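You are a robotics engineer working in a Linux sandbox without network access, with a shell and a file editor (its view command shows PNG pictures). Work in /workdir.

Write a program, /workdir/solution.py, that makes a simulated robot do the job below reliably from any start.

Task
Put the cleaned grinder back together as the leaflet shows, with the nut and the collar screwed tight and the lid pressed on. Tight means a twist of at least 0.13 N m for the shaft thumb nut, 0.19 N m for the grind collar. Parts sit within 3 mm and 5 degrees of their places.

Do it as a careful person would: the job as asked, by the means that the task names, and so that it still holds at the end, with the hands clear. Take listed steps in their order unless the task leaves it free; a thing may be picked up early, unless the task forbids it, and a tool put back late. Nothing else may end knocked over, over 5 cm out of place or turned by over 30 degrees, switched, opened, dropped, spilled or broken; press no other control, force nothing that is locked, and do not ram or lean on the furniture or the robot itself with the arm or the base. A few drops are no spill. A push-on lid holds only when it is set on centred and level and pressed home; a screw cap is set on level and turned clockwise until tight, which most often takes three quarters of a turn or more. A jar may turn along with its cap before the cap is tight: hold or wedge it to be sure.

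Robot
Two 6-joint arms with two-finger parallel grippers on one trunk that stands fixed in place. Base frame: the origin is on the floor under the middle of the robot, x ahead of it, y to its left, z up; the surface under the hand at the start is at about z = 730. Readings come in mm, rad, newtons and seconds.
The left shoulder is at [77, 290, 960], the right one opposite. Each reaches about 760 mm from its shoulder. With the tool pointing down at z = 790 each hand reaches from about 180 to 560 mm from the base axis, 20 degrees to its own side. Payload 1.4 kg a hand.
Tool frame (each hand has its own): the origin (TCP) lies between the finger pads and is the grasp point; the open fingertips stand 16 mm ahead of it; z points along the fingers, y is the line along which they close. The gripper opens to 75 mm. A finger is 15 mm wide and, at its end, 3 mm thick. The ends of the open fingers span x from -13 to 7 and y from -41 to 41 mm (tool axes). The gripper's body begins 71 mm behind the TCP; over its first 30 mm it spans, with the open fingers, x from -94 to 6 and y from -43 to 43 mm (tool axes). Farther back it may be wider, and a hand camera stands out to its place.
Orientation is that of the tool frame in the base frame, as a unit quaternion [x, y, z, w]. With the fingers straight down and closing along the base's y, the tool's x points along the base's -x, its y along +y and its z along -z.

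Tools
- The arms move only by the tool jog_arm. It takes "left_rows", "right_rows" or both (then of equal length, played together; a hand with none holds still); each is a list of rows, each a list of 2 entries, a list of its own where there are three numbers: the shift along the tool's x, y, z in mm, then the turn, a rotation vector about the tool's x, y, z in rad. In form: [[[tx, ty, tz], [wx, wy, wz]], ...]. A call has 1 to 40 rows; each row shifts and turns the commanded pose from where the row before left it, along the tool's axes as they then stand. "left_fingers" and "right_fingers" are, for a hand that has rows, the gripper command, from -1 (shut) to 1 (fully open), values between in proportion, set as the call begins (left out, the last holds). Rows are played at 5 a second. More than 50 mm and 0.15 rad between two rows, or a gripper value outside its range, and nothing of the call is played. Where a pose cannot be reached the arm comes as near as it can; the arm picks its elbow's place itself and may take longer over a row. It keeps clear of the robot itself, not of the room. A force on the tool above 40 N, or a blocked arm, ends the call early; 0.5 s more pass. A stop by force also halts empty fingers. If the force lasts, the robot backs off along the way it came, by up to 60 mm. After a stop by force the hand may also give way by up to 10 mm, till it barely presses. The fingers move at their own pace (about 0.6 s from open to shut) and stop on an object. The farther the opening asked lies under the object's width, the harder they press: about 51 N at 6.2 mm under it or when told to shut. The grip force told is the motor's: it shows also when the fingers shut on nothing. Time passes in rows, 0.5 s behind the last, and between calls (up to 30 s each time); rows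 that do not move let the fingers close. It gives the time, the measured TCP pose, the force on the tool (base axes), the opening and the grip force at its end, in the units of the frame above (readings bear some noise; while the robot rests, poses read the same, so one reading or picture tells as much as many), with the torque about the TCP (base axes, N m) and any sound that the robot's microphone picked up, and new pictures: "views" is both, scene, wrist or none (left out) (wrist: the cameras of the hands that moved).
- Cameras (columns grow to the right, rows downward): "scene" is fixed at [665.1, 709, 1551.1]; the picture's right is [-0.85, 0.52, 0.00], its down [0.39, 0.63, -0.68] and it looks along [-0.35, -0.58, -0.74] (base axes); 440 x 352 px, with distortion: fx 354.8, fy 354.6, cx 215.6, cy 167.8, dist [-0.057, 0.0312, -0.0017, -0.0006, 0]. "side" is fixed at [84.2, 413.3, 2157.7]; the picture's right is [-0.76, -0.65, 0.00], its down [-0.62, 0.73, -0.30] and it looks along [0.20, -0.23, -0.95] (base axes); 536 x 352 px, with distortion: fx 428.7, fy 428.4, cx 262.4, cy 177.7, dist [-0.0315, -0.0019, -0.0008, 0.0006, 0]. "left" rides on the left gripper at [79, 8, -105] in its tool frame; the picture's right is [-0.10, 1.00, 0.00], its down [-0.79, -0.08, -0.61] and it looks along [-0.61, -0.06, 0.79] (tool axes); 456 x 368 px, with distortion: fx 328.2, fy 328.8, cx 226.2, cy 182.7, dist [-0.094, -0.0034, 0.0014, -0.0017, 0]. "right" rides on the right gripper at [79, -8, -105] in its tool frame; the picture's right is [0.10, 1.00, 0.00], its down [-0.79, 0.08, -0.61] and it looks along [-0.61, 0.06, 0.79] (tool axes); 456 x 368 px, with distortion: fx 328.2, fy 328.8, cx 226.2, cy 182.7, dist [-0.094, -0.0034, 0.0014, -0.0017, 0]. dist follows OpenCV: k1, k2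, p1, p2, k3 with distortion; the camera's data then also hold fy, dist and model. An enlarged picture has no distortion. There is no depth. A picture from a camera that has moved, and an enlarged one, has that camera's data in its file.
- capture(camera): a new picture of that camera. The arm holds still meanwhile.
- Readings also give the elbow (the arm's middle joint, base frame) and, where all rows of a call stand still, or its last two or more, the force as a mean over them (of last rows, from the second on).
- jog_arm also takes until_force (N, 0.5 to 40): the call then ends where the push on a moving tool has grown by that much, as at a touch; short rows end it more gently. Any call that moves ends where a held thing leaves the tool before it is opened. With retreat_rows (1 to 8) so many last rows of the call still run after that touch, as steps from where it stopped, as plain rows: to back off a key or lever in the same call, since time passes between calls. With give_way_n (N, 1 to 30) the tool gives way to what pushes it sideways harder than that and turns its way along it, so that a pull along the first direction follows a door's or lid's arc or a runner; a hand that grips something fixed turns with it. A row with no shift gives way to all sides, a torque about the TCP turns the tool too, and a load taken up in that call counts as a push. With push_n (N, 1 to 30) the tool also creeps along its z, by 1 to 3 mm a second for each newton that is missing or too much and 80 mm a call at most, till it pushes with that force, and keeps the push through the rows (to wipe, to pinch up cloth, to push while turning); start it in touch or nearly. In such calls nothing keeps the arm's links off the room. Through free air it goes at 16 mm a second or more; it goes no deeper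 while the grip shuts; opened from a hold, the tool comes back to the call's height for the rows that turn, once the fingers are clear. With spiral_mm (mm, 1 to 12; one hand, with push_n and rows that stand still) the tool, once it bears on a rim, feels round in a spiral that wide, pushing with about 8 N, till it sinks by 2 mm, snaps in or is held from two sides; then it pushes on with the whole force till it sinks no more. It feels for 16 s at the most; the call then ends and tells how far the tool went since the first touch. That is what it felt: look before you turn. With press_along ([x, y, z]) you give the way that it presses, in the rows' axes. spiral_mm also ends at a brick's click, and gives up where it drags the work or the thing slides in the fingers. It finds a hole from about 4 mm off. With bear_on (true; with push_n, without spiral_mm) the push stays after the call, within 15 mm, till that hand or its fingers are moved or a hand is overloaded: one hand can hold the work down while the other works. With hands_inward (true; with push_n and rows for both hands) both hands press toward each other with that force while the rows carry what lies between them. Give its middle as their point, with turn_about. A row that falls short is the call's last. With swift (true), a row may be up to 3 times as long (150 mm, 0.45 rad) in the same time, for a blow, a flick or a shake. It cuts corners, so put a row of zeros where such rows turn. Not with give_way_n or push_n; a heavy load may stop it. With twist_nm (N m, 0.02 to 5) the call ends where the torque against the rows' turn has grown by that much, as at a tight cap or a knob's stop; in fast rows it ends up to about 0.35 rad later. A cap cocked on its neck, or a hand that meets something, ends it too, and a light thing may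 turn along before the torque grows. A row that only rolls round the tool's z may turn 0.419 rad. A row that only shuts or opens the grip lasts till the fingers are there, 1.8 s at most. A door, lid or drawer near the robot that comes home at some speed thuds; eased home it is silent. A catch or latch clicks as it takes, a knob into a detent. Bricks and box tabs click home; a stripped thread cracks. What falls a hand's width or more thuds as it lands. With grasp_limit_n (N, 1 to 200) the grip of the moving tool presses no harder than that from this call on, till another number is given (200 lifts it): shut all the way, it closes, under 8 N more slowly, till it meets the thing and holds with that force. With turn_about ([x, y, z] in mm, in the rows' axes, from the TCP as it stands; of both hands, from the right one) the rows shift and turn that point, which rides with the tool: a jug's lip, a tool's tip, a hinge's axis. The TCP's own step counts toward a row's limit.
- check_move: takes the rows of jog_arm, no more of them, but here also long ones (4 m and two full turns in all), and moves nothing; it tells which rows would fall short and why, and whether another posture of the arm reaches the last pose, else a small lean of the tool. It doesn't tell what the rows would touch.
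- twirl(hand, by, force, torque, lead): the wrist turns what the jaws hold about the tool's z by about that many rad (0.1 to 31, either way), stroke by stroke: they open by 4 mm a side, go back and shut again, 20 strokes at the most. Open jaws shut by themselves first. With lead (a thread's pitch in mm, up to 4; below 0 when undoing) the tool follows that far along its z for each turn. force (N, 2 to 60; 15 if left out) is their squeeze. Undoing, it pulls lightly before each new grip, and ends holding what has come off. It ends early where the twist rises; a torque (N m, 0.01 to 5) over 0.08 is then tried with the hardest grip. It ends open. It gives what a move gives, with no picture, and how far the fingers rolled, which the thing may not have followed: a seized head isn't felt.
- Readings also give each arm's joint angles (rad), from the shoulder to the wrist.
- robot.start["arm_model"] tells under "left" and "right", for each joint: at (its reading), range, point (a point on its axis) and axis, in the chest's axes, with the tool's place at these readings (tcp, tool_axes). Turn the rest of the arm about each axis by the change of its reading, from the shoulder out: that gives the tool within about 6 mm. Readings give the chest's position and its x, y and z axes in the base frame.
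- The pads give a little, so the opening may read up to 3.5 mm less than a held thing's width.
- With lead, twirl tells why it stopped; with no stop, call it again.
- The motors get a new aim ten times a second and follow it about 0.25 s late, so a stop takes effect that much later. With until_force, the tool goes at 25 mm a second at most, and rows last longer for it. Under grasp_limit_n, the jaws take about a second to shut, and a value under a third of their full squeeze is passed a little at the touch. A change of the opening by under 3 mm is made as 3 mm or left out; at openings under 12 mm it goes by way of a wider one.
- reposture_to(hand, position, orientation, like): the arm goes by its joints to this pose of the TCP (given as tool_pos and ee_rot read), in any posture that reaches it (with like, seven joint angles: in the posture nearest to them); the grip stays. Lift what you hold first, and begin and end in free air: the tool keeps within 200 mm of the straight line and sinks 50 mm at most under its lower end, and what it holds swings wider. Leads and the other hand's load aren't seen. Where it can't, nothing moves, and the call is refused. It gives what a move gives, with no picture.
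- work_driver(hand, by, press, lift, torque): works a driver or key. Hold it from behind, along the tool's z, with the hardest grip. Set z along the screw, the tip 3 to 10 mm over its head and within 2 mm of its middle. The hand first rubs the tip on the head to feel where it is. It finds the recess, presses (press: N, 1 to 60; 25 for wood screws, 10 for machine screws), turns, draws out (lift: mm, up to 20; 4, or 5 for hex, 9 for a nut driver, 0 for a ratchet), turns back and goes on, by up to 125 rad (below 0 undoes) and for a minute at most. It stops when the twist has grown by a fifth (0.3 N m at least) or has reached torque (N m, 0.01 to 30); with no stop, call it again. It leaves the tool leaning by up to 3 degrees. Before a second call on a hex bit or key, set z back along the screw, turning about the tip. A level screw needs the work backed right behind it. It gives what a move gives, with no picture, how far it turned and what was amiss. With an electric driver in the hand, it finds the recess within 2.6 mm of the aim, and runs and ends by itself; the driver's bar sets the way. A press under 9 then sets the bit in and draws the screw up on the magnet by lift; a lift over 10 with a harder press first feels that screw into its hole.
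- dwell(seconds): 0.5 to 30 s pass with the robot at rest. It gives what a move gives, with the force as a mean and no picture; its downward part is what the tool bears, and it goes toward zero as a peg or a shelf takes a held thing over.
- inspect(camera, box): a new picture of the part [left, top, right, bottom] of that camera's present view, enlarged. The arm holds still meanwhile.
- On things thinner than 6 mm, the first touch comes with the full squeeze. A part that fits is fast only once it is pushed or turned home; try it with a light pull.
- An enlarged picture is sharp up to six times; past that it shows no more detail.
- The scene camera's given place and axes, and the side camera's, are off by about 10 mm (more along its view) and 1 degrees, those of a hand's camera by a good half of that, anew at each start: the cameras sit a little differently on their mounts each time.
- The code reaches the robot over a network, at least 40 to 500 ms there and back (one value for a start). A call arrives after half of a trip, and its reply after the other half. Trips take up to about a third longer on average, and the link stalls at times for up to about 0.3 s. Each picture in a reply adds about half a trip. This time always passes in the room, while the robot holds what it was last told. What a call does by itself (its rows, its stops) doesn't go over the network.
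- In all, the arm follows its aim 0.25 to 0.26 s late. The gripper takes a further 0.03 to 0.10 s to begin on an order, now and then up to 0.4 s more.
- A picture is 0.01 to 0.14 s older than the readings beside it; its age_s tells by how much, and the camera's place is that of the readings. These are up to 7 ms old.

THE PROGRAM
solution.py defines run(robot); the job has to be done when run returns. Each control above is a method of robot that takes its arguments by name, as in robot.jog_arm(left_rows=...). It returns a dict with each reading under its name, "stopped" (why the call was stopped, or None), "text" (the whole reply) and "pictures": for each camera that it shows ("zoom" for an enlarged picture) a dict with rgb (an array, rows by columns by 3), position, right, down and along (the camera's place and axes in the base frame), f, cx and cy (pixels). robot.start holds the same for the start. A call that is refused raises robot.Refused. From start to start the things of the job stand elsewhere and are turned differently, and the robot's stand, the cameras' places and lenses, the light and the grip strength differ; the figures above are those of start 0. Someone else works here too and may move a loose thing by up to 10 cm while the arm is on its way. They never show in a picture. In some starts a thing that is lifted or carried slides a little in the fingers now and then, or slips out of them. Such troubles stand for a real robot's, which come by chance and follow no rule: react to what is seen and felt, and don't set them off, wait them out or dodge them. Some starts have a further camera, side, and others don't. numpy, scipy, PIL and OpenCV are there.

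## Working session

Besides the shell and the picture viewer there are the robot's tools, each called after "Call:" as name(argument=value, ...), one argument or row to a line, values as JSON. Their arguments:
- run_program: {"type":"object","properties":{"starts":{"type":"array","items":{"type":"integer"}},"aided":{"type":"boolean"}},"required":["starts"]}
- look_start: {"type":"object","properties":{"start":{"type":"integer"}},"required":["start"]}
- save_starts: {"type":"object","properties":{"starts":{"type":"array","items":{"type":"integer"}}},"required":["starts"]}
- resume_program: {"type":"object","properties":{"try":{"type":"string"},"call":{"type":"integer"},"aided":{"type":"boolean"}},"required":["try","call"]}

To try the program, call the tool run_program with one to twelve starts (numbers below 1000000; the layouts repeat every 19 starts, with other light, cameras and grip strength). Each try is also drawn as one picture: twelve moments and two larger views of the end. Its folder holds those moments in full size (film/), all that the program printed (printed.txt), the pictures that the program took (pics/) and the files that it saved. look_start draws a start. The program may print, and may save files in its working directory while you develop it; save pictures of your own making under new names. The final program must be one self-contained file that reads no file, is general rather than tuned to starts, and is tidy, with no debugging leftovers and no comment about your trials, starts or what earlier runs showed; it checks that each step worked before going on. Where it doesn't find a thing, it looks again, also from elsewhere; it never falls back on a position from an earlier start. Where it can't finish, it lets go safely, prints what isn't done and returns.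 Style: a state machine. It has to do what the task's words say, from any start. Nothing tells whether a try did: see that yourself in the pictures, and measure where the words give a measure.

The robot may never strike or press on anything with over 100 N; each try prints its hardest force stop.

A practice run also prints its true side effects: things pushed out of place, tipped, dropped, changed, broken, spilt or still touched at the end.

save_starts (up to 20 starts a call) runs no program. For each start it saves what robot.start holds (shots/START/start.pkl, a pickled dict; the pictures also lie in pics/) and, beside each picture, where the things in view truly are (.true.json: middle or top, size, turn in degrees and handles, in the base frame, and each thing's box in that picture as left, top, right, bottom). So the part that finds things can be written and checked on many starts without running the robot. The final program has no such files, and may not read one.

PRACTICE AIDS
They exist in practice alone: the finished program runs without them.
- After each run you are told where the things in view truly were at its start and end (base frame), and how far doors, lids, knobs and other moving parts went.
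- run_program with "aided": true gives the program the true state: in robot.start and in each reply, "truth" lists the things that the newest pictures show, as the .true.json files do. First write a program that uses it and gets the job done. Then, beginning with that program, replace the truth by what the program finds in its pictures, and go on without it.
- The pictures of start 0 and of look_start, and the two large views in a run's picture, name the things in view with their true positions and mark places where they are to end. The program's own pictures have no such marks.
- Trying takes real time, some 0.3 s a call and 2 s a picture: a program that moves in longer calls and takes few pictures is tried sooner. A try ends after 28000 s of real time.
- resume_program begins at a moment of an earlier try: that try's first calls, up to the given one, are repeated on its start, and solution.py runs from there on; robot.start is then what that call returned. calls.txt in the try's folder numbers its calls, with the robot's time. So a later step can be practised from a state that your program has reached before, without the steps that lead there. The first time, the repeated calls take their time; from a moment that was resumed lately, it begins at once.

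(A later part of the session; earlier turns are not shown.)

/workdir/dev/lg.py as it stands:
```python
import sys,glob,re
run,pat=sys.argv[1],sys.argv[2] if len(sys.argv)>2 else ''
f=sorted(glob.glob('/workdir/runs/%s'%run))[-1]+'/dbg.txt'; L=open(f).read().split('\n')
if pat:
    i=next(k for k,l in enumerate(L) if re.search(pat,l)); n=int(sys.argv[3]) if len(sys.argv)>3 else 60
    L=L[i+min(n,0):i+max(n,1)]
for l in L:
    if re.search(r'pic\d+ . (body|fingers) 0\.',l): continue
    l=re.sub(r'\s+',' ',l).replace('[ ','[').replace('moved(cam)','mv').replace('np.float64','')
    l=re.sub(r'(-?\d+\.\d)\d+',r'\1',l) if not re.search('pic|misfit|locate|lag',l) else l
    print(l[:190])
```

```bash
cd /workdir; cat src/k_find.py
```

```text
# ---------------------------------------------------------------- finding things

CELL = 5.0
CELLS = np.mgrid[120:900:CELL, -750:750:CELL, :1][..., 0].transpose(1, 2, 0)

# Colours are lightness, red over green and green over blue, each against the board's wood: a middle and a leeway.
SHADES = np.array([(1 / 3, 1 / 3, 1 / 3), (1, -1, 0), (0, 1, -1)], np.float32)
GREY = np.array([-12, -19, -28], np.float32)
STEEL, BRASS = ((-20, -11, -19), (130, 12, 19)), ((-30, 9, 64), (90, 15, 28))
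PAPER, BLUE, BLACK = ((50, -14, -20), (35, 9, 12)), ((-85, -39, -59), (70, 13, 15)), ((-170, -13, -25), (70, 12, 14))
COLOURS = {"body": BLUE, "carrier": ((-90, 78, -4), (80, 24, 25)), "hopper": BLUE, "guard": ((-45, 44, 58), (75, 16, 32)),
           "collar": STEEL, "bellows": BLACK, "cup": STEEL, "lid": ((-78, 28, 12), (45, 13, 17)), "ring": STEEL,
           "chute": BLACK, "sweeper": BRASS, "cone": STEEL, "nut": BRASS, "spacer": ((50, -15, -26), (50, 10, 13)),
           "spring": STEEL}

# Where the left hand looks from at first, the right one in mirror: x, y, z, yaw, and pitch in degrees.
LOOKOUTS = [(370, 420, 965, 1.0, 0), (310, 290, 980, 0, -5), (380, 330, 965, -1.2, 0),
            (350, 160, 965, 1.0, 0), (290, 110, 980, -0.2, -5), (330, 130, 965, -1.3, 0)]


def votes_from(views, maps, z):
    """For each cell of the table's plan, the mean of what the views' maps tell about it at a height."""
    points = CELLS + np.multiply.outer(z, UP)
    total, count = np.zeros((2, *CELLS.shape[:2]))
    for view, values in zip(views, maps):
        shown = view.look_up(view.open, points) * np.minimum(view.scale(points) / 1.5, 1) ** 2
        total, count = total + shown * view.look_up(values, points), count + shown
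    return total / (count + 0.2), count


def footprint(votes, outline, yaw=0.0, seam=4):
    """For each cell, the mean of the votes under an outline that is put there, less that of a seam round it."""
    half = math.ceil(np.linalg.norm(outline, axis=1).max() / CELL) + seam + 1
    corners = np.array(outline) @ rotation((0, 0, yaw))[:2, :2].T / CELL + half
    inner = cv2.fillPoly(np.zeros((2 * half + 1,) * 2, np.float32), [np.round(corners[:, ::-1]).astype(np.int32)], 1)
    outer = cv2.dilate(inner, np.ones((2 * seam + 1,) * 2)) - inner
    return cv2.filter2D(votes, -1, inner / inner.sum() - 0.5 * outer / outer.sum(), borderType=cv2.BORDER_CONSTANT)


def best_place(votes, outline, yaws, z):
    """The pose, at a height, in which an outline gathers the most votes; and how many."""
    rates = [footprint(votes, outline, yaw) for yaw in yaws]
    k = int(np.argmax([values.max() for values in rates]))
    return shift(*CELLS.reshape(-1, 3)[rates[k].argmax()] + z * UP) @ spin(z=yaws[k]), rates[k].max()


def likeness(shade, colour):
    return np.clip(2 * (1.4 - np.linalg.norm((shade - np.float32(colour[0])) / np.float32(colour[1]), axis=-1)), 0, 1)


@dataclass
class Find:
    """What came of trying a shape at a place."""

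    merit: float
    place: np.ndarray
    shown: float = 0.0
    frame: np.ndarray = None
    spread: tuple = None
    views: list = None


class Finder(Fastener):
    """Finding the board, the leaflet, the body and the parts in pictures of the table.

    `tried` keeps the finds of the present search, `absent` the kinds and places that came to nothing.
    """

    def __init__(self, robot):
        super().__init__(robot)
        self.parts, self.missing, self.views, self.tried, self.absent = [], [], [], {}, []
        self.part = self.body = self.board = self.hope = None

    def overlook(self, arm, view):
        """Note in a view which pixels are not hidden by the robot itself."""
        view.arm, view.play = arm, arm.play
        view.hands = [(hand_shape(round(arm.gap)), arm.frame, 2.0), STAND]
        ground = view.ground(view.pixels(8), TABLE)
        shown = ~hidden_by(view.hands, ground.reshape(-1, 3), view.eye).reshape(ground.shape[:2]) & (view.scale(ground) > 0.7)
        view.open = cv2.resize(cv2.erode(shown.astype(np.float32), np.ones((2, 2))), tuple(view.size // 2))
        view.shade = 100 * np.log(cv2.resize(view.rgb, tuple(view.size // 2), interpolation=cv2.INTER_AREA)
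                                  + np.float32(8)) @ SHADES.T
        return view

    @contextlib.contextmanager
    def back_at(self, view):
        """For a while, think of the arm that took a picture as standing where it stood then."""
        arm, told = view.arm, view.arm.told
        arm.note(view.told @ inverse(arm.camera.anchor))
        arm.play = view.play
        view.frame = arm.camera.frame
        yield
        arm.note(told)

    def off_board(self, points):
        """How far points lie outside the board's outline; below zero over it."""
        return (np.abs(apply(inverse(self.board.frame), points)[..., :2]) - self.board.shape.high[:2]).max(axis=-1)

    def support(self, points):
        return np.where(self.off_board(points) < 0, BOARD, TABLE)

    def on_table(self, points):
        """Whether points lie on the board or on the table round it."""
        return (self.off_board(points) < 220) & (apply(inverse(self.board.frame), points)[..., 0] > -215)

    def vacant(self):
        """Which cells of the table's plan lie neither under a known thing nor under the robot's stand."""
        cells = (self.on_table(CELLS) & (SHAPES["trunk"].distance(CELLS.reshape(-1, 3) + BOARD * UP, 9) > 3).reshape(CELLS.shape[:2]))
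        cells = cells.astype(np.uint8)
        for thing in self.things:
            if thing.kind not in ("board", "dock") and thing.holder not in self.arms:
                corners = (apply(thing.frame, thing.shape.points) - CELLS[0, 0])[:, 1::-1] / CELL
                cv2.fillPoly(cells, [cv2.convexHull(np.round(corners).astype(np.int32))], 0)
        return cells

    def find_board(self, views):
        """Find the board, and from its outline where each hand's camera truly was."""
        warmths = [np.log(view.rgb[..., 0] + np.float32(30)) - np.log(view.rgb[..., 2] + np.float32(30)) for view in views]
        wood = [warmth > np.percentile(warmth, 25) + 0.3 for warmth in (cv2.GaussianBlur(w, (0, 0), 0.7) for w in warmths)]
        frame, share = best_place(votes_from(views, wood, BOARD)[0], BOARD_OUTLINE, np.arange(-90, 90, 2) * DEG, BOARD)
        if share < 0.3:
            raise Setback("the board is not to be seen")
        self.board = self.add("board", frame, (12, 12, 0.1, 0.001, 0.001, 0.03))
        shown = [len(view.edges(self.board.shape, self.board.frame, view.hands)[0]) for view in views]
        order, prior, rounds = np.argsort(shown)[::-1], (self.belief.mean, self.belief.cov), []
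        wood = [ndimage.label(ndimage.binary_opening(mask, iterations=3))[0].astype(np.int16) for mask in wood]
        while len(rounds) < 2 or len(rounds) < 5 and max(rounds)[0] < 0.72:
            self.belief.mean, self.belief.cov = map(np.copy, prior)
            fits = [self.register(views[i], wood[i]) for i in order]
            rounds.append((sum(fit.score * fit.count for fit in fits if fit) / sum(shown), len(rounds),
                           self.belief.mean, self.belief.cov))
            order = np.r_[order[2:8], order[:2], order[8:]]
        self.belief.mean, self.belief.cov = max(rounds)[2:]
        self.things.append(Thing(self.belief, "dock", shift(*DOCK), (1, 1, 0.1, 0.001, 0.001, 0.01), self.board))

    def register(self, view, patches):
        """Fit the board's outline in a view, led by the numbered patches of wood colour that lie on it."""
        with self.back_at(view):
            inner = view.project(apply(self.board.frame, np.mgrid[-120:121:20, -380:381:20, :1].reshape(3, -1).T))
            inner = inner[view.holds(inner)].astype(int)
            mask = ndimage.binary_fill_holes(np.isin(patches, np.setdiff1d(patches[inner[:, 1], inner[:, 0]], 0)))
            sketch = view.cut()
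            sketch.tone = cv2.GaussianBlur(np.dstack([mask] * 3) * np.float32(100), (0, 0), 1)
            return self.fit(view.cut(), view.arm.camera, self.board, covers=view.hands, sketch=sketch)

    def study(self, view):
        """Refer a view's colours to the board's wood, and note how much each pixel stands out from the bare top."""
        with self.back_at(view):
            ground = view.ground(view.pixels(2), BOARD)
        beside = self.off_board(ground)
        near = (view.open > 0.9) & self.on_table(ground)
        view.odd = np.zeros_like(view.open)
        if near.sum() < 2000:
            view.open = view.odd
            return
        view.shade = view.shade - np.median((view.shade - (beside > 0)[..., None] * GREY)[near], axis=0)
        apart = []
        for plain, side in ((0 * GREY, -beside), (GREY, beside)):
            bare = (near & (side > 0) & (likeness(view.shade, (plain, (35, 8, 10))) > 0.5)).astype(np.float32)
            weights = cv2.blur(bare, (41, 41))[..., None]
            usual = (cv2.blur(view.shade * bare[..., None], (41, 41)) + 0.02 * plain) / (weights + 0.02)
            apart.append(np.linalg.norm((view.shade - usual) / np.float32((26, 7, 9)), axis=-1) + 99 * (side < -6))
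        view.odd = np.clip(np.minimum(*apart) - 1, 0, 1).astype(np.float32)
        for thing in self.things:
            self.blot(view, thing)

    def blot(self, view, thing):
        """What a known thing covers tells nothing about other things."""
        points = apply(thing.frame, thing.shape.points)
        points = points[(points - view.eye) @ view.frame[:3, 2] > 30]
        if thing is not self.board and len(points) > 2:
            outline = cv2.convexHull(np.round(view.project(points) / 2).astype(np.int32))
            cv2.fillPoly(view.open, [outline], 0)
            cv2.polylines(view.open, [outline], True, 0, 12 if thing.kind == "leaflet" else 3)

    def find_leaflet(self, views):
        """Find the leaflet by the front edge of its paper behind the board."""
        votes = votes_from(views, [likeness(view.shade, PAPER) for view in views], TABLE + 8)[0]
        paper = np.maximum.accumulate(votes * (apply(inverse(self.board.frame), CELLS)[..., 0] > self.board.shape.high[0] - 30))
        front = np.maximum(paper - np.roll(paper, 4, axis=0), 0)
        frame, share = best_place(front, rounded(10, 10, 210, 1), np.arange(-40, 41, 2) * DEG, TABLE)
        if share > 0.15:
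            leaflet = self.add("leaflet", frame, (8, 8, 0.1, 0.001, 0.001, 0.03))
            for view in views:
                self.blot(view, leaflet)
        return share

    def holders(self, kind):
        """The poses in which the board's holders bear a part."""
        held = {"spacer": [shift(*POST)], "chute": [shift(*DOCK) @ spin(z=yaw) @ shift(36, 0, 2) for yaw in (0, math.pi)]}
        return [self.board.frame @ local for local in held.get(kind, ())]

    def rests(self, kind, place, ups, yaws=None):
        """The poses, each with its spreads, in which a thing may lie at a place."""
        shape, beside = SHAPES[kind], self.off_board(place)
        radius, middle = norm((shape.high - shape.low)[:2]) / 2.8, (shape.low + shape.high) / 2 * (kind != "body")
        outward = [self.off_board(place + step) - beside for step in np.eye(3)]
        slants = [(0, level) for level, fits in ((BOARD, beside < 15), (TABLE, beside > radius - 15)) if fits]
        if -0.7 * radius - 8 < beside < radius + 8 or kind == "body" and beside > -130:
            slants += [(min(share * (BOARD - TABLE) / radius, 0.6), TABLE) for share in (0.5, 0.8)]
        rests = []
        for up, (tilt, level) in itertools.product(ups, slants):
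            period = TURN if norm(up[:2]) and not shape.period else shape.period
            loose = 0.08 if tilt or kind == "chute" or norm(up[:2]) else 0.03 if len(slants) > 1 else 0.005
            for yaw in np.arange(0, period + 0.01, 0.22) if yaws is None else yaws:
                frame = (shift(*place) @ spin(*tilt * np.cross(UP, outward)) @ spin(z=yaw) @ pose(swing(up, UP))
                         @ shift(*-middle))
                rests.append((lowered(shape, frame, level), (4, 4, 0.3 + 20 * loose, loose, loose, 0.15)))
        return rests + [(frame, (2, 2, 1, 0.02, 0.02, 0.05)) for frame in self.holders(kind)
                        if norm(frame[:2, 3] - place[:2]) < 35]

    def unsteadiness(self, kind, frame):
        """By how many millimetres a thing in this pose would hover, sink in or topple."""
        shape = SHAPES[kind]
        if kind == "body" or any(norm(frame[:3, 3] - held[:3, 3]) < 5 for held in self.holders(kind)):
            return 0.0
        points = apply(frame, sole(shape))
        beside = self.off_board(points)
        least, most = (points[:, 2] - np.where(beside < leeway, BOARD, TABLE) for leeway in (3, -3))
        borne = points[least < max(least.min(), 0) + 2.5, :2].astype(np.float32)
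        inside = cv2.pointPolygonTest(cv2.convexHull(borne), apply(frame, shape.points.mean(axis=0))[:2].tolist(), True)
        return max(least.min(), -most.min(), -inside, 1.5) - 1.5

    def best_views(self, kind, place, views):
        """The views that show a place best, by their numbers, and the worth of each."""
        size = norm(SHAPES[kind].high - SHAPES[kind].low) / 2
        around = place + 0.5 * size * np.vstack([np.eye(3), -np.eye(3), np.zeros(3)])
        worths = np.array([view.look_up(view.open, around).mean() ** 3 * view.scale(place) for view in views])
        return [i for i in np.argsort(worths)[:-4:-1] if worths[i] > 0.25 * worths.max()], worths

    def examine(self, kind, place, views, likes, rests):
        """Try a thing's shape at a place in the views that show it best."""
        shape = SHAPES[kind]
        size, (chosen, worths) = norm(shape.high - shape.low) / 2, self.best_views(kind, place, views)
        cuts = {i: views[i].cut(place, 1.3 * size + 20) for i in chosen}
        covers = {i: views[i].hands + self.covers(hands=())[:-1] for i in chosen}
        tints = {i: cv2.dilate(likes[i] * views[i].open, np.ones((5, 5))) for i in chosen}

        def judge(i, start, frame, spread):
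            stiffness = np.linalg.inv(variance(spread, level_axes(shape, frame)))
            fit = refine(cuts[i], shape, start, stiffness, frame, covers[i])
            tint = views[i].look_up(tints[i], apply(fit.frame, fit.points)).sum() / max(fit.count, 1)
            whole = len(cuts[i].edges(shape, fit.frame, (), -1000)[0])
            merit = (fit.score - 1 / math.sqrt(fit.count + 4)) * (0.3 + 0.7 * tint) * min(1, fit.count / (0.55 * whole + 1))
            return merit * (1 - min(0.04 * self.unsteadiness(kind, fit.frame), 0.3)), fit.frame, spread

        best, firsts = Find(0.0, place, views=[views[i] for i in chosen]), []
        if not chosen:
            return best
        for frame in search(cuts[chosen[0]], shape, [rest[0] for rest in rests], 7 + 0.25 * size, covers[chosen[0]],
                            5 + len(rests) // 25, True):
            rest = min(rests, key=lambda rest: abs(rest[0][2, 3] - frame[2, 3]) + norm(rest[0][:3, :3] - frame[:3, :3]))
            firsts.append(judge(chosen[0], frame, frame, rest[1]))
        for merit, frame, spread in sorted(firsts, key=lambda first: -first[0])[:3 + len(rests) // 60]:
            merits = [judge(i, (search(cuts[i], shape, [frame], 4, covers[i], 1) or [frame])[0], frame, spread)[0]
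                      for i in chosen[1:]]
            merit = np.average([merit] + merits, weights=worths[chosen])
            if merit > best.merit:
                best = Find(merit, place, worths[chosen].sum(), frame, spread, best.views)
        return best

    def locate_body(self, views):
        """The likeliest find of the body, which is sought by its base."""
        likes = [view.odd * likeness(view.shade, BLUE) for view in views]
        votes = votes_from(views, likes, BOARD + 20)[0] * votes_from(views, [view.odd for view in views], BOARD + 20)[0]
        base = best_place(np.sqrt(votes), np.subtract(BASE_OUTLINE, (BASE_MIDDLE, 0)), np.arange(0, math.pi, 0.05), BOARD)[0]
        finds = []
        for frame in (base @ spin(z=turn) @ shift(-BASE_MIDDLE, 0, 50) for turn in (0, math.pi)):
            rests = self.rests("body", frame[:3, 3], [UP], heading(frame[:3, 0]) + np.arange(-2, 3) * 0.1)
            finds.append(self.examine("body", frame[:3, 3], views, [view.odd for view in views], rests))
        return max(finds, key=lambda find: find.merit)

    def locate(self, kind, views, fallen=False):
        """The likeliest find of one kind of thing in the views."""
        if kind == "body":
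            return self.locate_body(views)
        shape, best = SHAPES[kind], Find(0.0, None)
        radius, height = {"cup": (26, 52), "chute": (14, 15), "guard": (21, 10)}.get(
            kind, (min((shape.high - shape.low)[:2]) / 2, shape.high[2] / 2))
        ups = [UP, *CHUTE_UPS] if kind == "chute" else ups_of(kind) if fallen else [UP]
        likes = [view.odd * likeness(view.shade, COLOURS[kind]) for view in views]
        cells = CELLS + np.multiply.outer(self.support(CELLS) + height, UP)
        rates = footprint(votes_from(views, likes, cells[..., 2])[0], rounded(0, *[radius - 2] * 3), 0, 2) * self.vacant()
        least, tried, fresh = max(0.06, 0.25 * rates.max()), self.tried.setdefault((kind, fallen), []), 0
        while fresh < 5 and rates.max() > least and not (best.merit > 0.48 and radius > 12):
            place = cells.reshape(-1, 3)[rates.argmax()]
            rates[np.linalg.norm(cells - place, axis=-1) < radius + 8] = 0
            chosen = [views[i] for i in self.best_views(kind, place, views)[0]]
            find = next((find for find in tried if norm(find.place - place) < 8 and set(find.views) == set(chosen)), None)
            if not find:
                find, fresh = self.examine(kind, place, views, likes, self.rests(kind, place, ups)), fresh + 1
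                find.merit *= 0.85 ** sum(kind == other and norm(place - spot) < 15 for other, spot in self.absent)
                if kind == "spring" and find.merit and find.frame[2, 2] < 0.7:
                    find.merit -= 0.04
                tried.append(find)
            best = max(find, best, key=lambda find: find.merit)
        return best

    def adopt(self, thing, find, views):
        """Take a find for a thing."""
        thing.put(find.frame, find.spread, None, level_axes(thing.shape, find.frame))
        self.things.append(thing)
        for view in find.views:
            with self.back_at(view):
                self.fit(view.cut(thing.middle, norm(thing.shape.high - thing.shape.low)), view.arm.camera, thing,
                         covers=view.hands + self.covers(thing, ())[:-1])
        for view in views:
            self.blot(view, thing)

    def view_from(self, arm, frame):
        self.travel(arm, frame, 0)
        return self.overlook(arm, self.panorama(arm))

    def peer(self, place, views):
        """One more view of a place, from a side that these views do not have; None if no hand gets there."""
        around = place + 22 * np.vstack([np.eye(3)[:2], -np.eye(3)[:2], UP])
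        sides = [view.eye - place for view in views if view.look_up(view.open, around).mean() > 0.5]

        def merit(eye):
            fresh = min((angle_between(eye - place, side) for side in sides), default=1)
            return self.showing(around, eye) * min(1, 0.3 + 1.5 * fresh)

        for arm in sorted((arm for arm in self.arms if not arm.load), key=lambda arm: norm(place - arm.chain.base)):
            frame = self.viewpoint(arm, place, (290, 350, 230), merit)
            if frame is not None:
                try:
                    view = self.view_from(arm, frame)
                except Setback:
                    continue
                self.fit(view.cut(), arm.camera, self.board)
                self.study(view)
                return view
        return None

    def gather(self):
        """Find the missing things.  Doubtful finds get a closer look, and then the places that were seen least.

        `hope` tells for each cell of the table's plan how likely they are there.
        """
        missing, views, hope = self.missing, self.views, self.hope
        cells, closely = CELLS + (BOARD + 8) * UP, []
        for _ in range(14):
            doubtful = []
            for thing in list(missing):
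                find = self.locate(thing.kind, views, bool(self.part) or len(views) > 19)
                looks = sum(norm(find.place - place) < 40 for place in closely) if find.merit else 0
                if find.merit > 0.47 - 0.06 * min(looks, 2) and find.shown > 2.2 - looks:
                    missing.remove(thing)
                    self.adopt(thing, find, views)
                elif find.merit > 0.25 and looks < 2:
                    doubtful.append(find)
            self.unknown = max((thing.shape.high[2] + 10 for thing in missing), default=0)
            if not missing:
                self.views, self.tried = [], {}
                return
            unseen = hope * self.vacant() * np.exp(-2 * votes_from(views, [view.odd for view in views], BOARD + 8)[1])
            place = cells.reshape(-1, 3)[cv2.GaussianBlur(unseen, (0, 0), 7).argmax()]
            if doubtful and (len(closely) % 2 or max(find.merit for find in doubtful) > 0.33):
                place = max(doubtful, key=lambda find: find.merit).place
            hope = hope * np.clip(np.linalg.norm(cells - place, axis=-1) / 120, 0.15, 1)
            closely.append(place)
            views += filter(None, [self.peer(place, views)])
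        self.views, self.tried, self.hope = views[-10:], {}, np.sqrt(self.hope)
        raise Setback("not found: " + ", ".join(thing.kind for thing in missing))

    def survey(self):
        """Look over the whole table with both hands, and find the board and the leaflet."""
        views, self.unknown = [], SHAPES["body"].high[2]
        for arm in self.arms:
            self.park(self.other(arm))
            side = np.sign(arm.chain.base[1])
            for x, y, z, yaw, pitch in LOOKOUTS:
                with contextlib.suppress(Setback):
                    views.append(self.view_from(arm, hand_down((x, side * y, z), side * yaw, pitch * DEG)))
        self.find_board(views)
        for view in views:
            self.study(view)
        self.find_leaflet(views)
        self.parts = [Thing(self.belief, kind, np.eye(4), [1] * 6) for kind in [*COLOURS, "spring", "spring"]]
        self.body = self.parts.pop(0)
        self.missing, self.views = [self.body, *self.parts], views
        self.hope = np.clip((130 - self.off_board(CELLS)) / 80, 0, 1)

    def lose(self, thing):
        """A thing has been moved or has fallen; it is to be sought round the place where it was."""
        self.hope = np.exp(-0.5 * (np.linalg.norm(CELLS[..., :2] - thing.middle[:2], axis=-1) / 90) ** 2) + 0.01
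        if thing in self.things:
            self.things.remove(thing)
            self.missing.append(thing)
            self.absent.append((thing.kind, thing.middle))
```

```bash
cd /workdir; python3 dev/lg.py 042_start18 '== fetch spacer' 700 | grep -v "^ *File\|^ *~\|^ *\^\|^ *raise\|^$\|SETBACK\|^Setback\|grip (\|settle\|glide\|wiggle\|advance" | cut -c1-130 | head -130
```

```text
== fetch spacer [c259 t430 r661]
 plan_grasp 0.0s ('left', 0.5, 16.0, 30.0, 'pitch 18/15', 'pad [0. 0. 2.5]')
 pic46 l spacer 0.76/132 mv [0. -1.7 -0.8] err [1.3 -3.1 0.2] tilt 2.6/0
 plan_grasp 0.0s ('left', 0.5, 16.0, 30.0, 'pitch 18/15', 'pad [0. 0. 2.5]')
 pic47 l spacer 0.66/131 mv [0. -0.5 -0.2] err [1.2 -3.1 0.1] tilt 2.4/0
== seat spacer [c272 t449 r672]
 pic48 l spacer FAIL mv [0. 0. 0.] err [-0.9 -2.1 -0. ] tilt 0.4/2
 pic49 l spacer 0.56/80 mv [-0.7 1. 2.4] err [0.1 -4.5 -0.6] tilt 14.3/2
 pic50 l spacer 0.55/80 mv [-0. -0.6 3.1] err [2.1 -6.6 -2.5] tilt 1.2/12
 pic51 r spacer FAIL mv [0. 0. 0.] err [3. -6.5 -2.5] tilt 1.2/12
 pic52 l spacer 0.56/80 mv [0. -0. 1.] err [2.8 -7. -2.7] tilt 0.4/14
 pic53 r spacer FAIL mv [0. 0. 0.] err [2.8 -7. -2.7] tilt 0.4/14
 offset [-0.0 -0.1 19.0] tilt 0.2
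 offset [0.7 0.0 12.0] tilt 0.2
 offset [2.9 -0.0 7.3] tilt 1.0
 offset [3.3 0.4 3.2] tilt 1.3
 pic54 l spacer 0.75/36 mv [-0. 0. 0.2] err [3.1 -6.9 -3.4] tilt 3.1/15
 pic55 r spacer FAIL mv [0. 0. 0.] err [3.1 -6.9 -3.4] tilt 3.1/15
 offset [4.4 1.1 3.2] tilt 2.9
 pic56 l spacer 0.59/80 mv [0.1 -0.2 0.2] err [3. -7.2 -3.8] tilt 0.8/12
 pic57 r spacer FAIL mv [0. 0. 0.] err [3. -7.2 -3.9] tilt 0.8/12
 offset [0.7 0.0 18.5] tilt 0.1
 offset [0.2 -0.7 10.9] tilt 0.2
 offset [1.5 -0.3 10.0] tilt 0.2
 offset [3.4 -0.2 6.4] tilt 0.6
 offset [3.2 0.7 5.4] tilt 1.0
 offset [3.1 0.5 3.2] tilt 1.1
 pic58 l spacer 0.75/36 mv [-0.1 0.2 0.1] err [3.1 -8. -3.2] tilt 2.2/14
 pic59 r spacer FAIL mv [0. 0. 0.] err [3.1 -8. -3.2] tilt 2.2/14
 offset [4.5 1.1 3.5 ] tilt 2.0
 pic60 l spacer 0.61/80 mv [-0. -0.1 -0.1] err [2.9 -8. -3.7] tilt 0.5/12
 pic61 r spacer FAIL mv [0. 0. 0.] err [2.9 -8. -3.7] tilt 0.5/12
 pic62 l spacer 0.54/80 mv [-0. -0. 0.3] err [3. -7.3 -3.6] tilt 0.3/13
 pic63 r spacer FAIL mv [0. 0. 0.] err [3. -7.3 -3.6] tilt 0.3/13
 offset [-0.0 0.1 17.5 ] tilt 0.1
 offset [-1.1 0.2 11.7] tilt 0.1
 offset [-0.1 -0.0 9.9] tilt 0.1
 offset [-4.0 0.4 9.8 ] tilt 0.2
 offset [-2.9 -1.3 9.3] tilt 0.5
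 offset [-3.2 0.2 9.0] tilt 0.5
 offset [-0.5 0.1 9.4] tilt 0.3
 offset [3.0 0.9 4.3] tilt 0.4
 pic64 l spacer 0.71/37 mv [0.2 0.1 0. ] err [3.2 -7.9 -4. ] tilt 1.2/13
 pic65 r spacer FAIL mv [0. 0. 0.] err [3.2 -7.9 -4. ] tilt 1.2/13
 offset [4.5 1.1 4.7] tilt 1.1
 pic66 l spacer 0.56/81 mv [0. -0.1 0.1] err [3.2 -7.4 -3.8] tilt 0.3/12
 pic67 r spacer FAIL mv [0. 0. 0.] err [3.2 -7.4 -3.8] tilt 0.3/12
 pic68 l spacer 0.55/81 mv [0. -0. 0.2] err [3.6 -7.4 -3.7] tilt 0.3/13
 pic69 r spacer FAIL mv [0. 0. 0.] err [3.6 -7.4 -3.7] tilt 0.3/13
 offset [-0. -1.3 17. ] tilt 0.2
 offset [1.0 -0.8 12.1] tilt 0.3
 offset [0.9 0.4 10.1] tilt 0.5
 offset [-2.8 -2.0 9.4] tilt 0.2
 offset [3.2 1.1 5.4] tilt 0.6
 offset [3.4 0.5 4.9] tilt 0.9
 offset [3.4 0.7 2.9] tilt 0.8
 pic70 l spacer 0.75/36 mv [-0. 0.2 -0. ] err [3.4 -8.2 -3.3] tilt 2.3/14
 pic71 r spacer FAIL mv [0. 0. 0.] err [3.4 -8.2 -3.2] tilt 2.3/14
 offset [4.9 1.2 3.5] tilt 2.1
 pic72 l spacer 0.58/81 mv [0. -0.2 0.1] err [3.5 -7.9 -3.7] tilt 0.5/12
 pic73 r spacer FAIL mv [0. 0. 0.] err [3.5 -7.9 -3.7] tilt 0.5/12
 offset [-0.2 0.3 18.6] tilt 0.0
 offset [-0.0 -0.8 10.6] tilt 0.0
 offset [1.1 0.3 9.9] tilt 0.3
 offset [-3.1 -1.9 9.3] tilt 0.3
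 offset [-4.3 2.0 9.4 ] tilt 0.7
 offset [-3.6 1.4 9.0] tilt 0.7
 offset [1.6 -1.4 9.2] tilt 0.1
 offset [3.6 -0.1 6.9] tilt 0.4
 pic74 l spacer 0.69/45 mv [0.1 -0.2 0.3] err [3.3 -7.8 -4. ] tilt 1.0/13
 pic75 r spacer FAIL mv [0. 0. 0.] err [3.3 -7.8 -4. ] tilt 1.0/13
 offset [4.5 1.3 6.7] tilt 1.1
! spacer: the spacer does not go in [c398 t704 r1082]
 seat = self.insert(arm, part)
== recover spacer [c398 t704 r1082]
== lay_aside spacer [c401 t709 r1087]
 stages {(0.0, 0.0, 1.0): 45.0, (1.0, 0.0, 0.0): 0.0, (-1.0, 0.0, 0.0): 0.0} 0.1s
 objection left row 1, 2, 3 (row 1: the arm would meet the robot's body; short by 4.0 mm and 0.0 rad; no clear posture reaches the
 objection left row 1, 2, 3 (row 1: the arm would meet the robot's body; short by 4.0 mm and 0.0 rad; no clear posture reaches the
 objection left row 1, 2, 3 (row 1: the arm would meet the robot's body; short by 11.0 mm and 0.0 rad; no clear posture reaches th
 objection left row 1, 2, 3 (row 1: the arm would meet the robot's body; short by 11.0 mm and 0.0 rad; no clear posture reaches th
 objection left row 1, 2, 3 (row 1: the arm would meet the robot's body; short by 5.0 mm and 0.0 rad; no clear posture reaches the
 objection left row 1, 2, 3 (row 1: the arm would meet the robot's body; short by 5.0 mm and 0.0 rad; no clear posture reaches the
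 objection left row 1, 2, 3 (row 1: the arm would meet the robot's body; short by 7.0 mm and 0.0 rad; no clear posture reaches the
 objection left row 1, 2, 3 (row 1: the arm would meet the robot's body; short by 7.0 mm and 0.0 rad; no clear posture reaches the
 objection left row 1, 2, 3 (row 1: the arm would meet the robot's body; short by 8.0 mm and 0.0 rad; no clear posture reaches the
 objection left row 1, 2, 3 (row 1: the arm would meet the robot's body; short by 8.0 mm and 0.0 rad; no clear posture reaches the
 objection left row 1, 2, 3 (row 1: the arm would meet the robot's body; short by 17.0 mm and 0.1 rad; no clear posture reaches th
 objection left row 1, 2, 3 (row 1: the arm would meet the robot's body; short by 17.0 mm and 0.1 rad; no clear posture reaches th
 objection left row 1, 2, 3 (row 1: the arm would meet the robot's body; short by 10.0 mm and 0.0 rad; no clear posture reaches th
 objection left row 1, 2, 3 (row 1: the arm would meet the robot's body; short by 10.0 mm and 0.0 rad; no clear posture reaches th
 objection left row 1, 2, 3 (row 1: the arm would meet the robot's body; short by 18.0 mm and 0.1 rad; no clear posture reaches th
 objection left row 1, 2, 3 (row 1: the arm would meet the robot's body; short by 18.0 mm and 0.1 rad; no clear posture reaches th
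 objection left row 1, 2, 3 (row 1: the arm would meet the robot's body; short by 11.0 mm and 0.0 rad; no clear posture reaches th
 objection left row 1, 2, 3 (row 1: the arm would meet the robot's body; short by 11.0 mm and 0.0 rad; no clear posture reaches th
 objection left row 1, 2, 3 (row 1: the arm would meet the robot's body; short by 19.0 mm and 0.1 rad; no clear posture reaches th
 objection left row 1, 2, 3 (row 1: the arm would meet the robot's body; short by 19.0 mm and 0.1 rad; no clear posture reaches th
 objection right row 1, 2, 3 (row 1: the arm would meet the other arm; short by 340.0 mm and 0.4 rad; another posture of the arm r
 objection right row 1, 2, 3 (row 1: the arm would meet the other arm; short by 339.0 mm and 0.4 rad; another posture of the arm r
 pic76 l spacer 0.54/83 mv [0. -0. 0.4] err [-1.3 -3.5 -4.6] tilt 59.0/46
 set_down at [290.2 291.9 748.3] up [-0.9 -0.2 0. ] 10.3s
== fetch spacer [c448 t745 r1133]
 plan_grasp 0.3s ('left', 4.9, 16.0, 30.0, 'pitch 25/65', 'pad [0. 0. 4.]')
 pic77 l spacer FAIL mv [0. 0. 0.] err [5.3 -4. 6.4] tilt 90.0/0
! spacer: the spacer is not where it was [c450 t747 r1134]
 self.take(part, grasp, onward)
 grasp = self.close_on(part, grasp, lambda arms: self.plan_grasp(part, part.frame, arms, onward))
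== recover spacer [c450 t747 r1134]
== search spacer [c452 t750 r1135]
 locate spacer 0.00 shown 0.0 at None 0.0s
 peer [290. 290. 748.] left [c457 t753 r1139]
 locate spacer 0.55 shown 2.3 at [285. 290. 741.9] 0.2s
== fetch spacer [c457 t753 r1139]
 plan_grasp 1.1s ('left', 4.0, 16.0, 30.0, 'pitch 0/0', 'pad [0. 0. 5.]')
 pic78 l spacer 0.80/136 mv [-0.2 -0.3 -0.4] err [0.4 -3.3 0.1] tilt 0.2/0
 plan_grasp 0.4s ('left', 4.0, 16.0, 30.0, 'pitch 0/0', 'pad [0. 0. 5.]')
 pic79 l spacer FAIL mv [0. 0. 0.] err [21.4 62.7 0.1] tilt 0.2/0
! spacer: the spacer is not where it was [c465 t767 r1147]
 self.take(part, grasp, onward)
== recover spacer [c465 t767 r1147]
== search spacer [c469 t773 r1149]
 locate spacer 0.00 shown 0.0 at None 0.0s
 peer [285. 295. 748.] left [c474 t775 r1152]
 locate spacer 0.59 shown 2.1 at [265. 225. 741.9] 0.2s
 peer [265. 225. 741.9] left [c480 t781 r1156]
 locate spacer 0.68 shown 4.4 at [265. 225. 741.9] 0.3s
== fetch spacer [c480 t781 r1157]
 plan_grasp 0.4s None
 stages {(0.0, 0.0, 1.0): 45.0, (1.0, 0.0, 0.0): 0.0, (-1.0, 0.0, 0.0): 0.0} 0.1s
 objection left row 1, 2, 3 (row 1: the arm would meet the robot's body; short by 16.0 mm and 0.1 rad; another posture of the arm Traceback (most recent call last):
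  File "/workdir/dev/lg.py", line 11, in <module>
    print(l[:190])
    ~~~~~^^^^^^^^^
BrokenPipeError: [Errno 32] Broken pipe
```

```bash
cd /workdir; ls; ls src dev; wc -l src/*.py; cat dev/build.sh; cat dev/ed.py
```

```text
__pycache__
bak
dbg.txt
dev
pics
runs
shots
solution.py
src
start0
tmp
truth_all.txt
dev:
base0.py
build.sh
crop.py
dbg.py
e_asm.py
e_body.py
e_common.py
e_creep.py
e_find.py
e_fric.py
e_glide.py
e_job.py
e_nut.py
e_self.py
e_sink.py
e_survey.py
ed.py
kin0.py
lg.py
lint.py
load.py
m_body.py
m_body2.py
m_body3.py
m_body4.py
m_cal.py
m_cal2.py
m_cal3.py
m_cal4.py
m_chute.py
m_fing.py
m_fing2.py
m_fing3.py
m_fing4.py
m_k.py
m_one.py
m_parts.py
m_self.py
m_self2.py
m_sp.py
m_tri.py
meas.py
mont.py
o_board.py
o_cover.py
o_feas.py
o_find.py
o_spring.py
off.py
ol.py
pans.py
plotlay.py
sheet.py
short.py
showlog.py
sim.py
sv.py
t.py
truth.py
wrap0.py
x.py
x0.py
x_lidboard.py
x_lidbody.py

src:
a_geom.py
b_shape.py
c_models.py
d_vision.py
e_belief.py
f_arm.py
g_room.py
h_bench.py
i_plan.py
i_skills.py
j_fasten.py
k_find.py
l_job.py
   175 src/a_geom.py
   203 src/b_shape.py
   202 src/c_models.py
   245 src/d_vision.py
   130 src/e_belief.py
   292 src/f_arm.py
    91 src/g_room.py
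   215 src/h_bench.py
   338 src/i_plan.py
   261 src/i_skills.py
   170 src/j_fasten.py
   392 src/k_find.py
   191 src/l_job.py
  2905 total
#!/bin/bash
# usage: build.sh [dev files...]  -> solution.py
cd /workdir; cat src/*.py > solution.py
for f in "$@"; do cat dev/$f.py >> solution.py; done
python3 -m py_compile solution.py && wc -l solution.py
import os; os.chdir('/workdir')
def sub(f, a, b, n=1):
    f = f if '/' in f else [os.path.join('src', x) for x in sorted(os.listdir('src')) if x.startswith(f)][0]
    s=open(f).read(); assert a in s, (f, a[:80]); open(f,'w').write(s.replace(a,b) if n==0 else s.replace(a,b,n))
def cut(f, a, b, new):
    f = f if '/' in f else [os.path.join('src', x) for x in sorted(os.listdir('src')) if x.startswith(f)][0]
    s=open(f).read(); i=s.index(a); j=s.index(b,i) if b else len(s); open(f,'w').write(s[:i]+new+s[j:])
```

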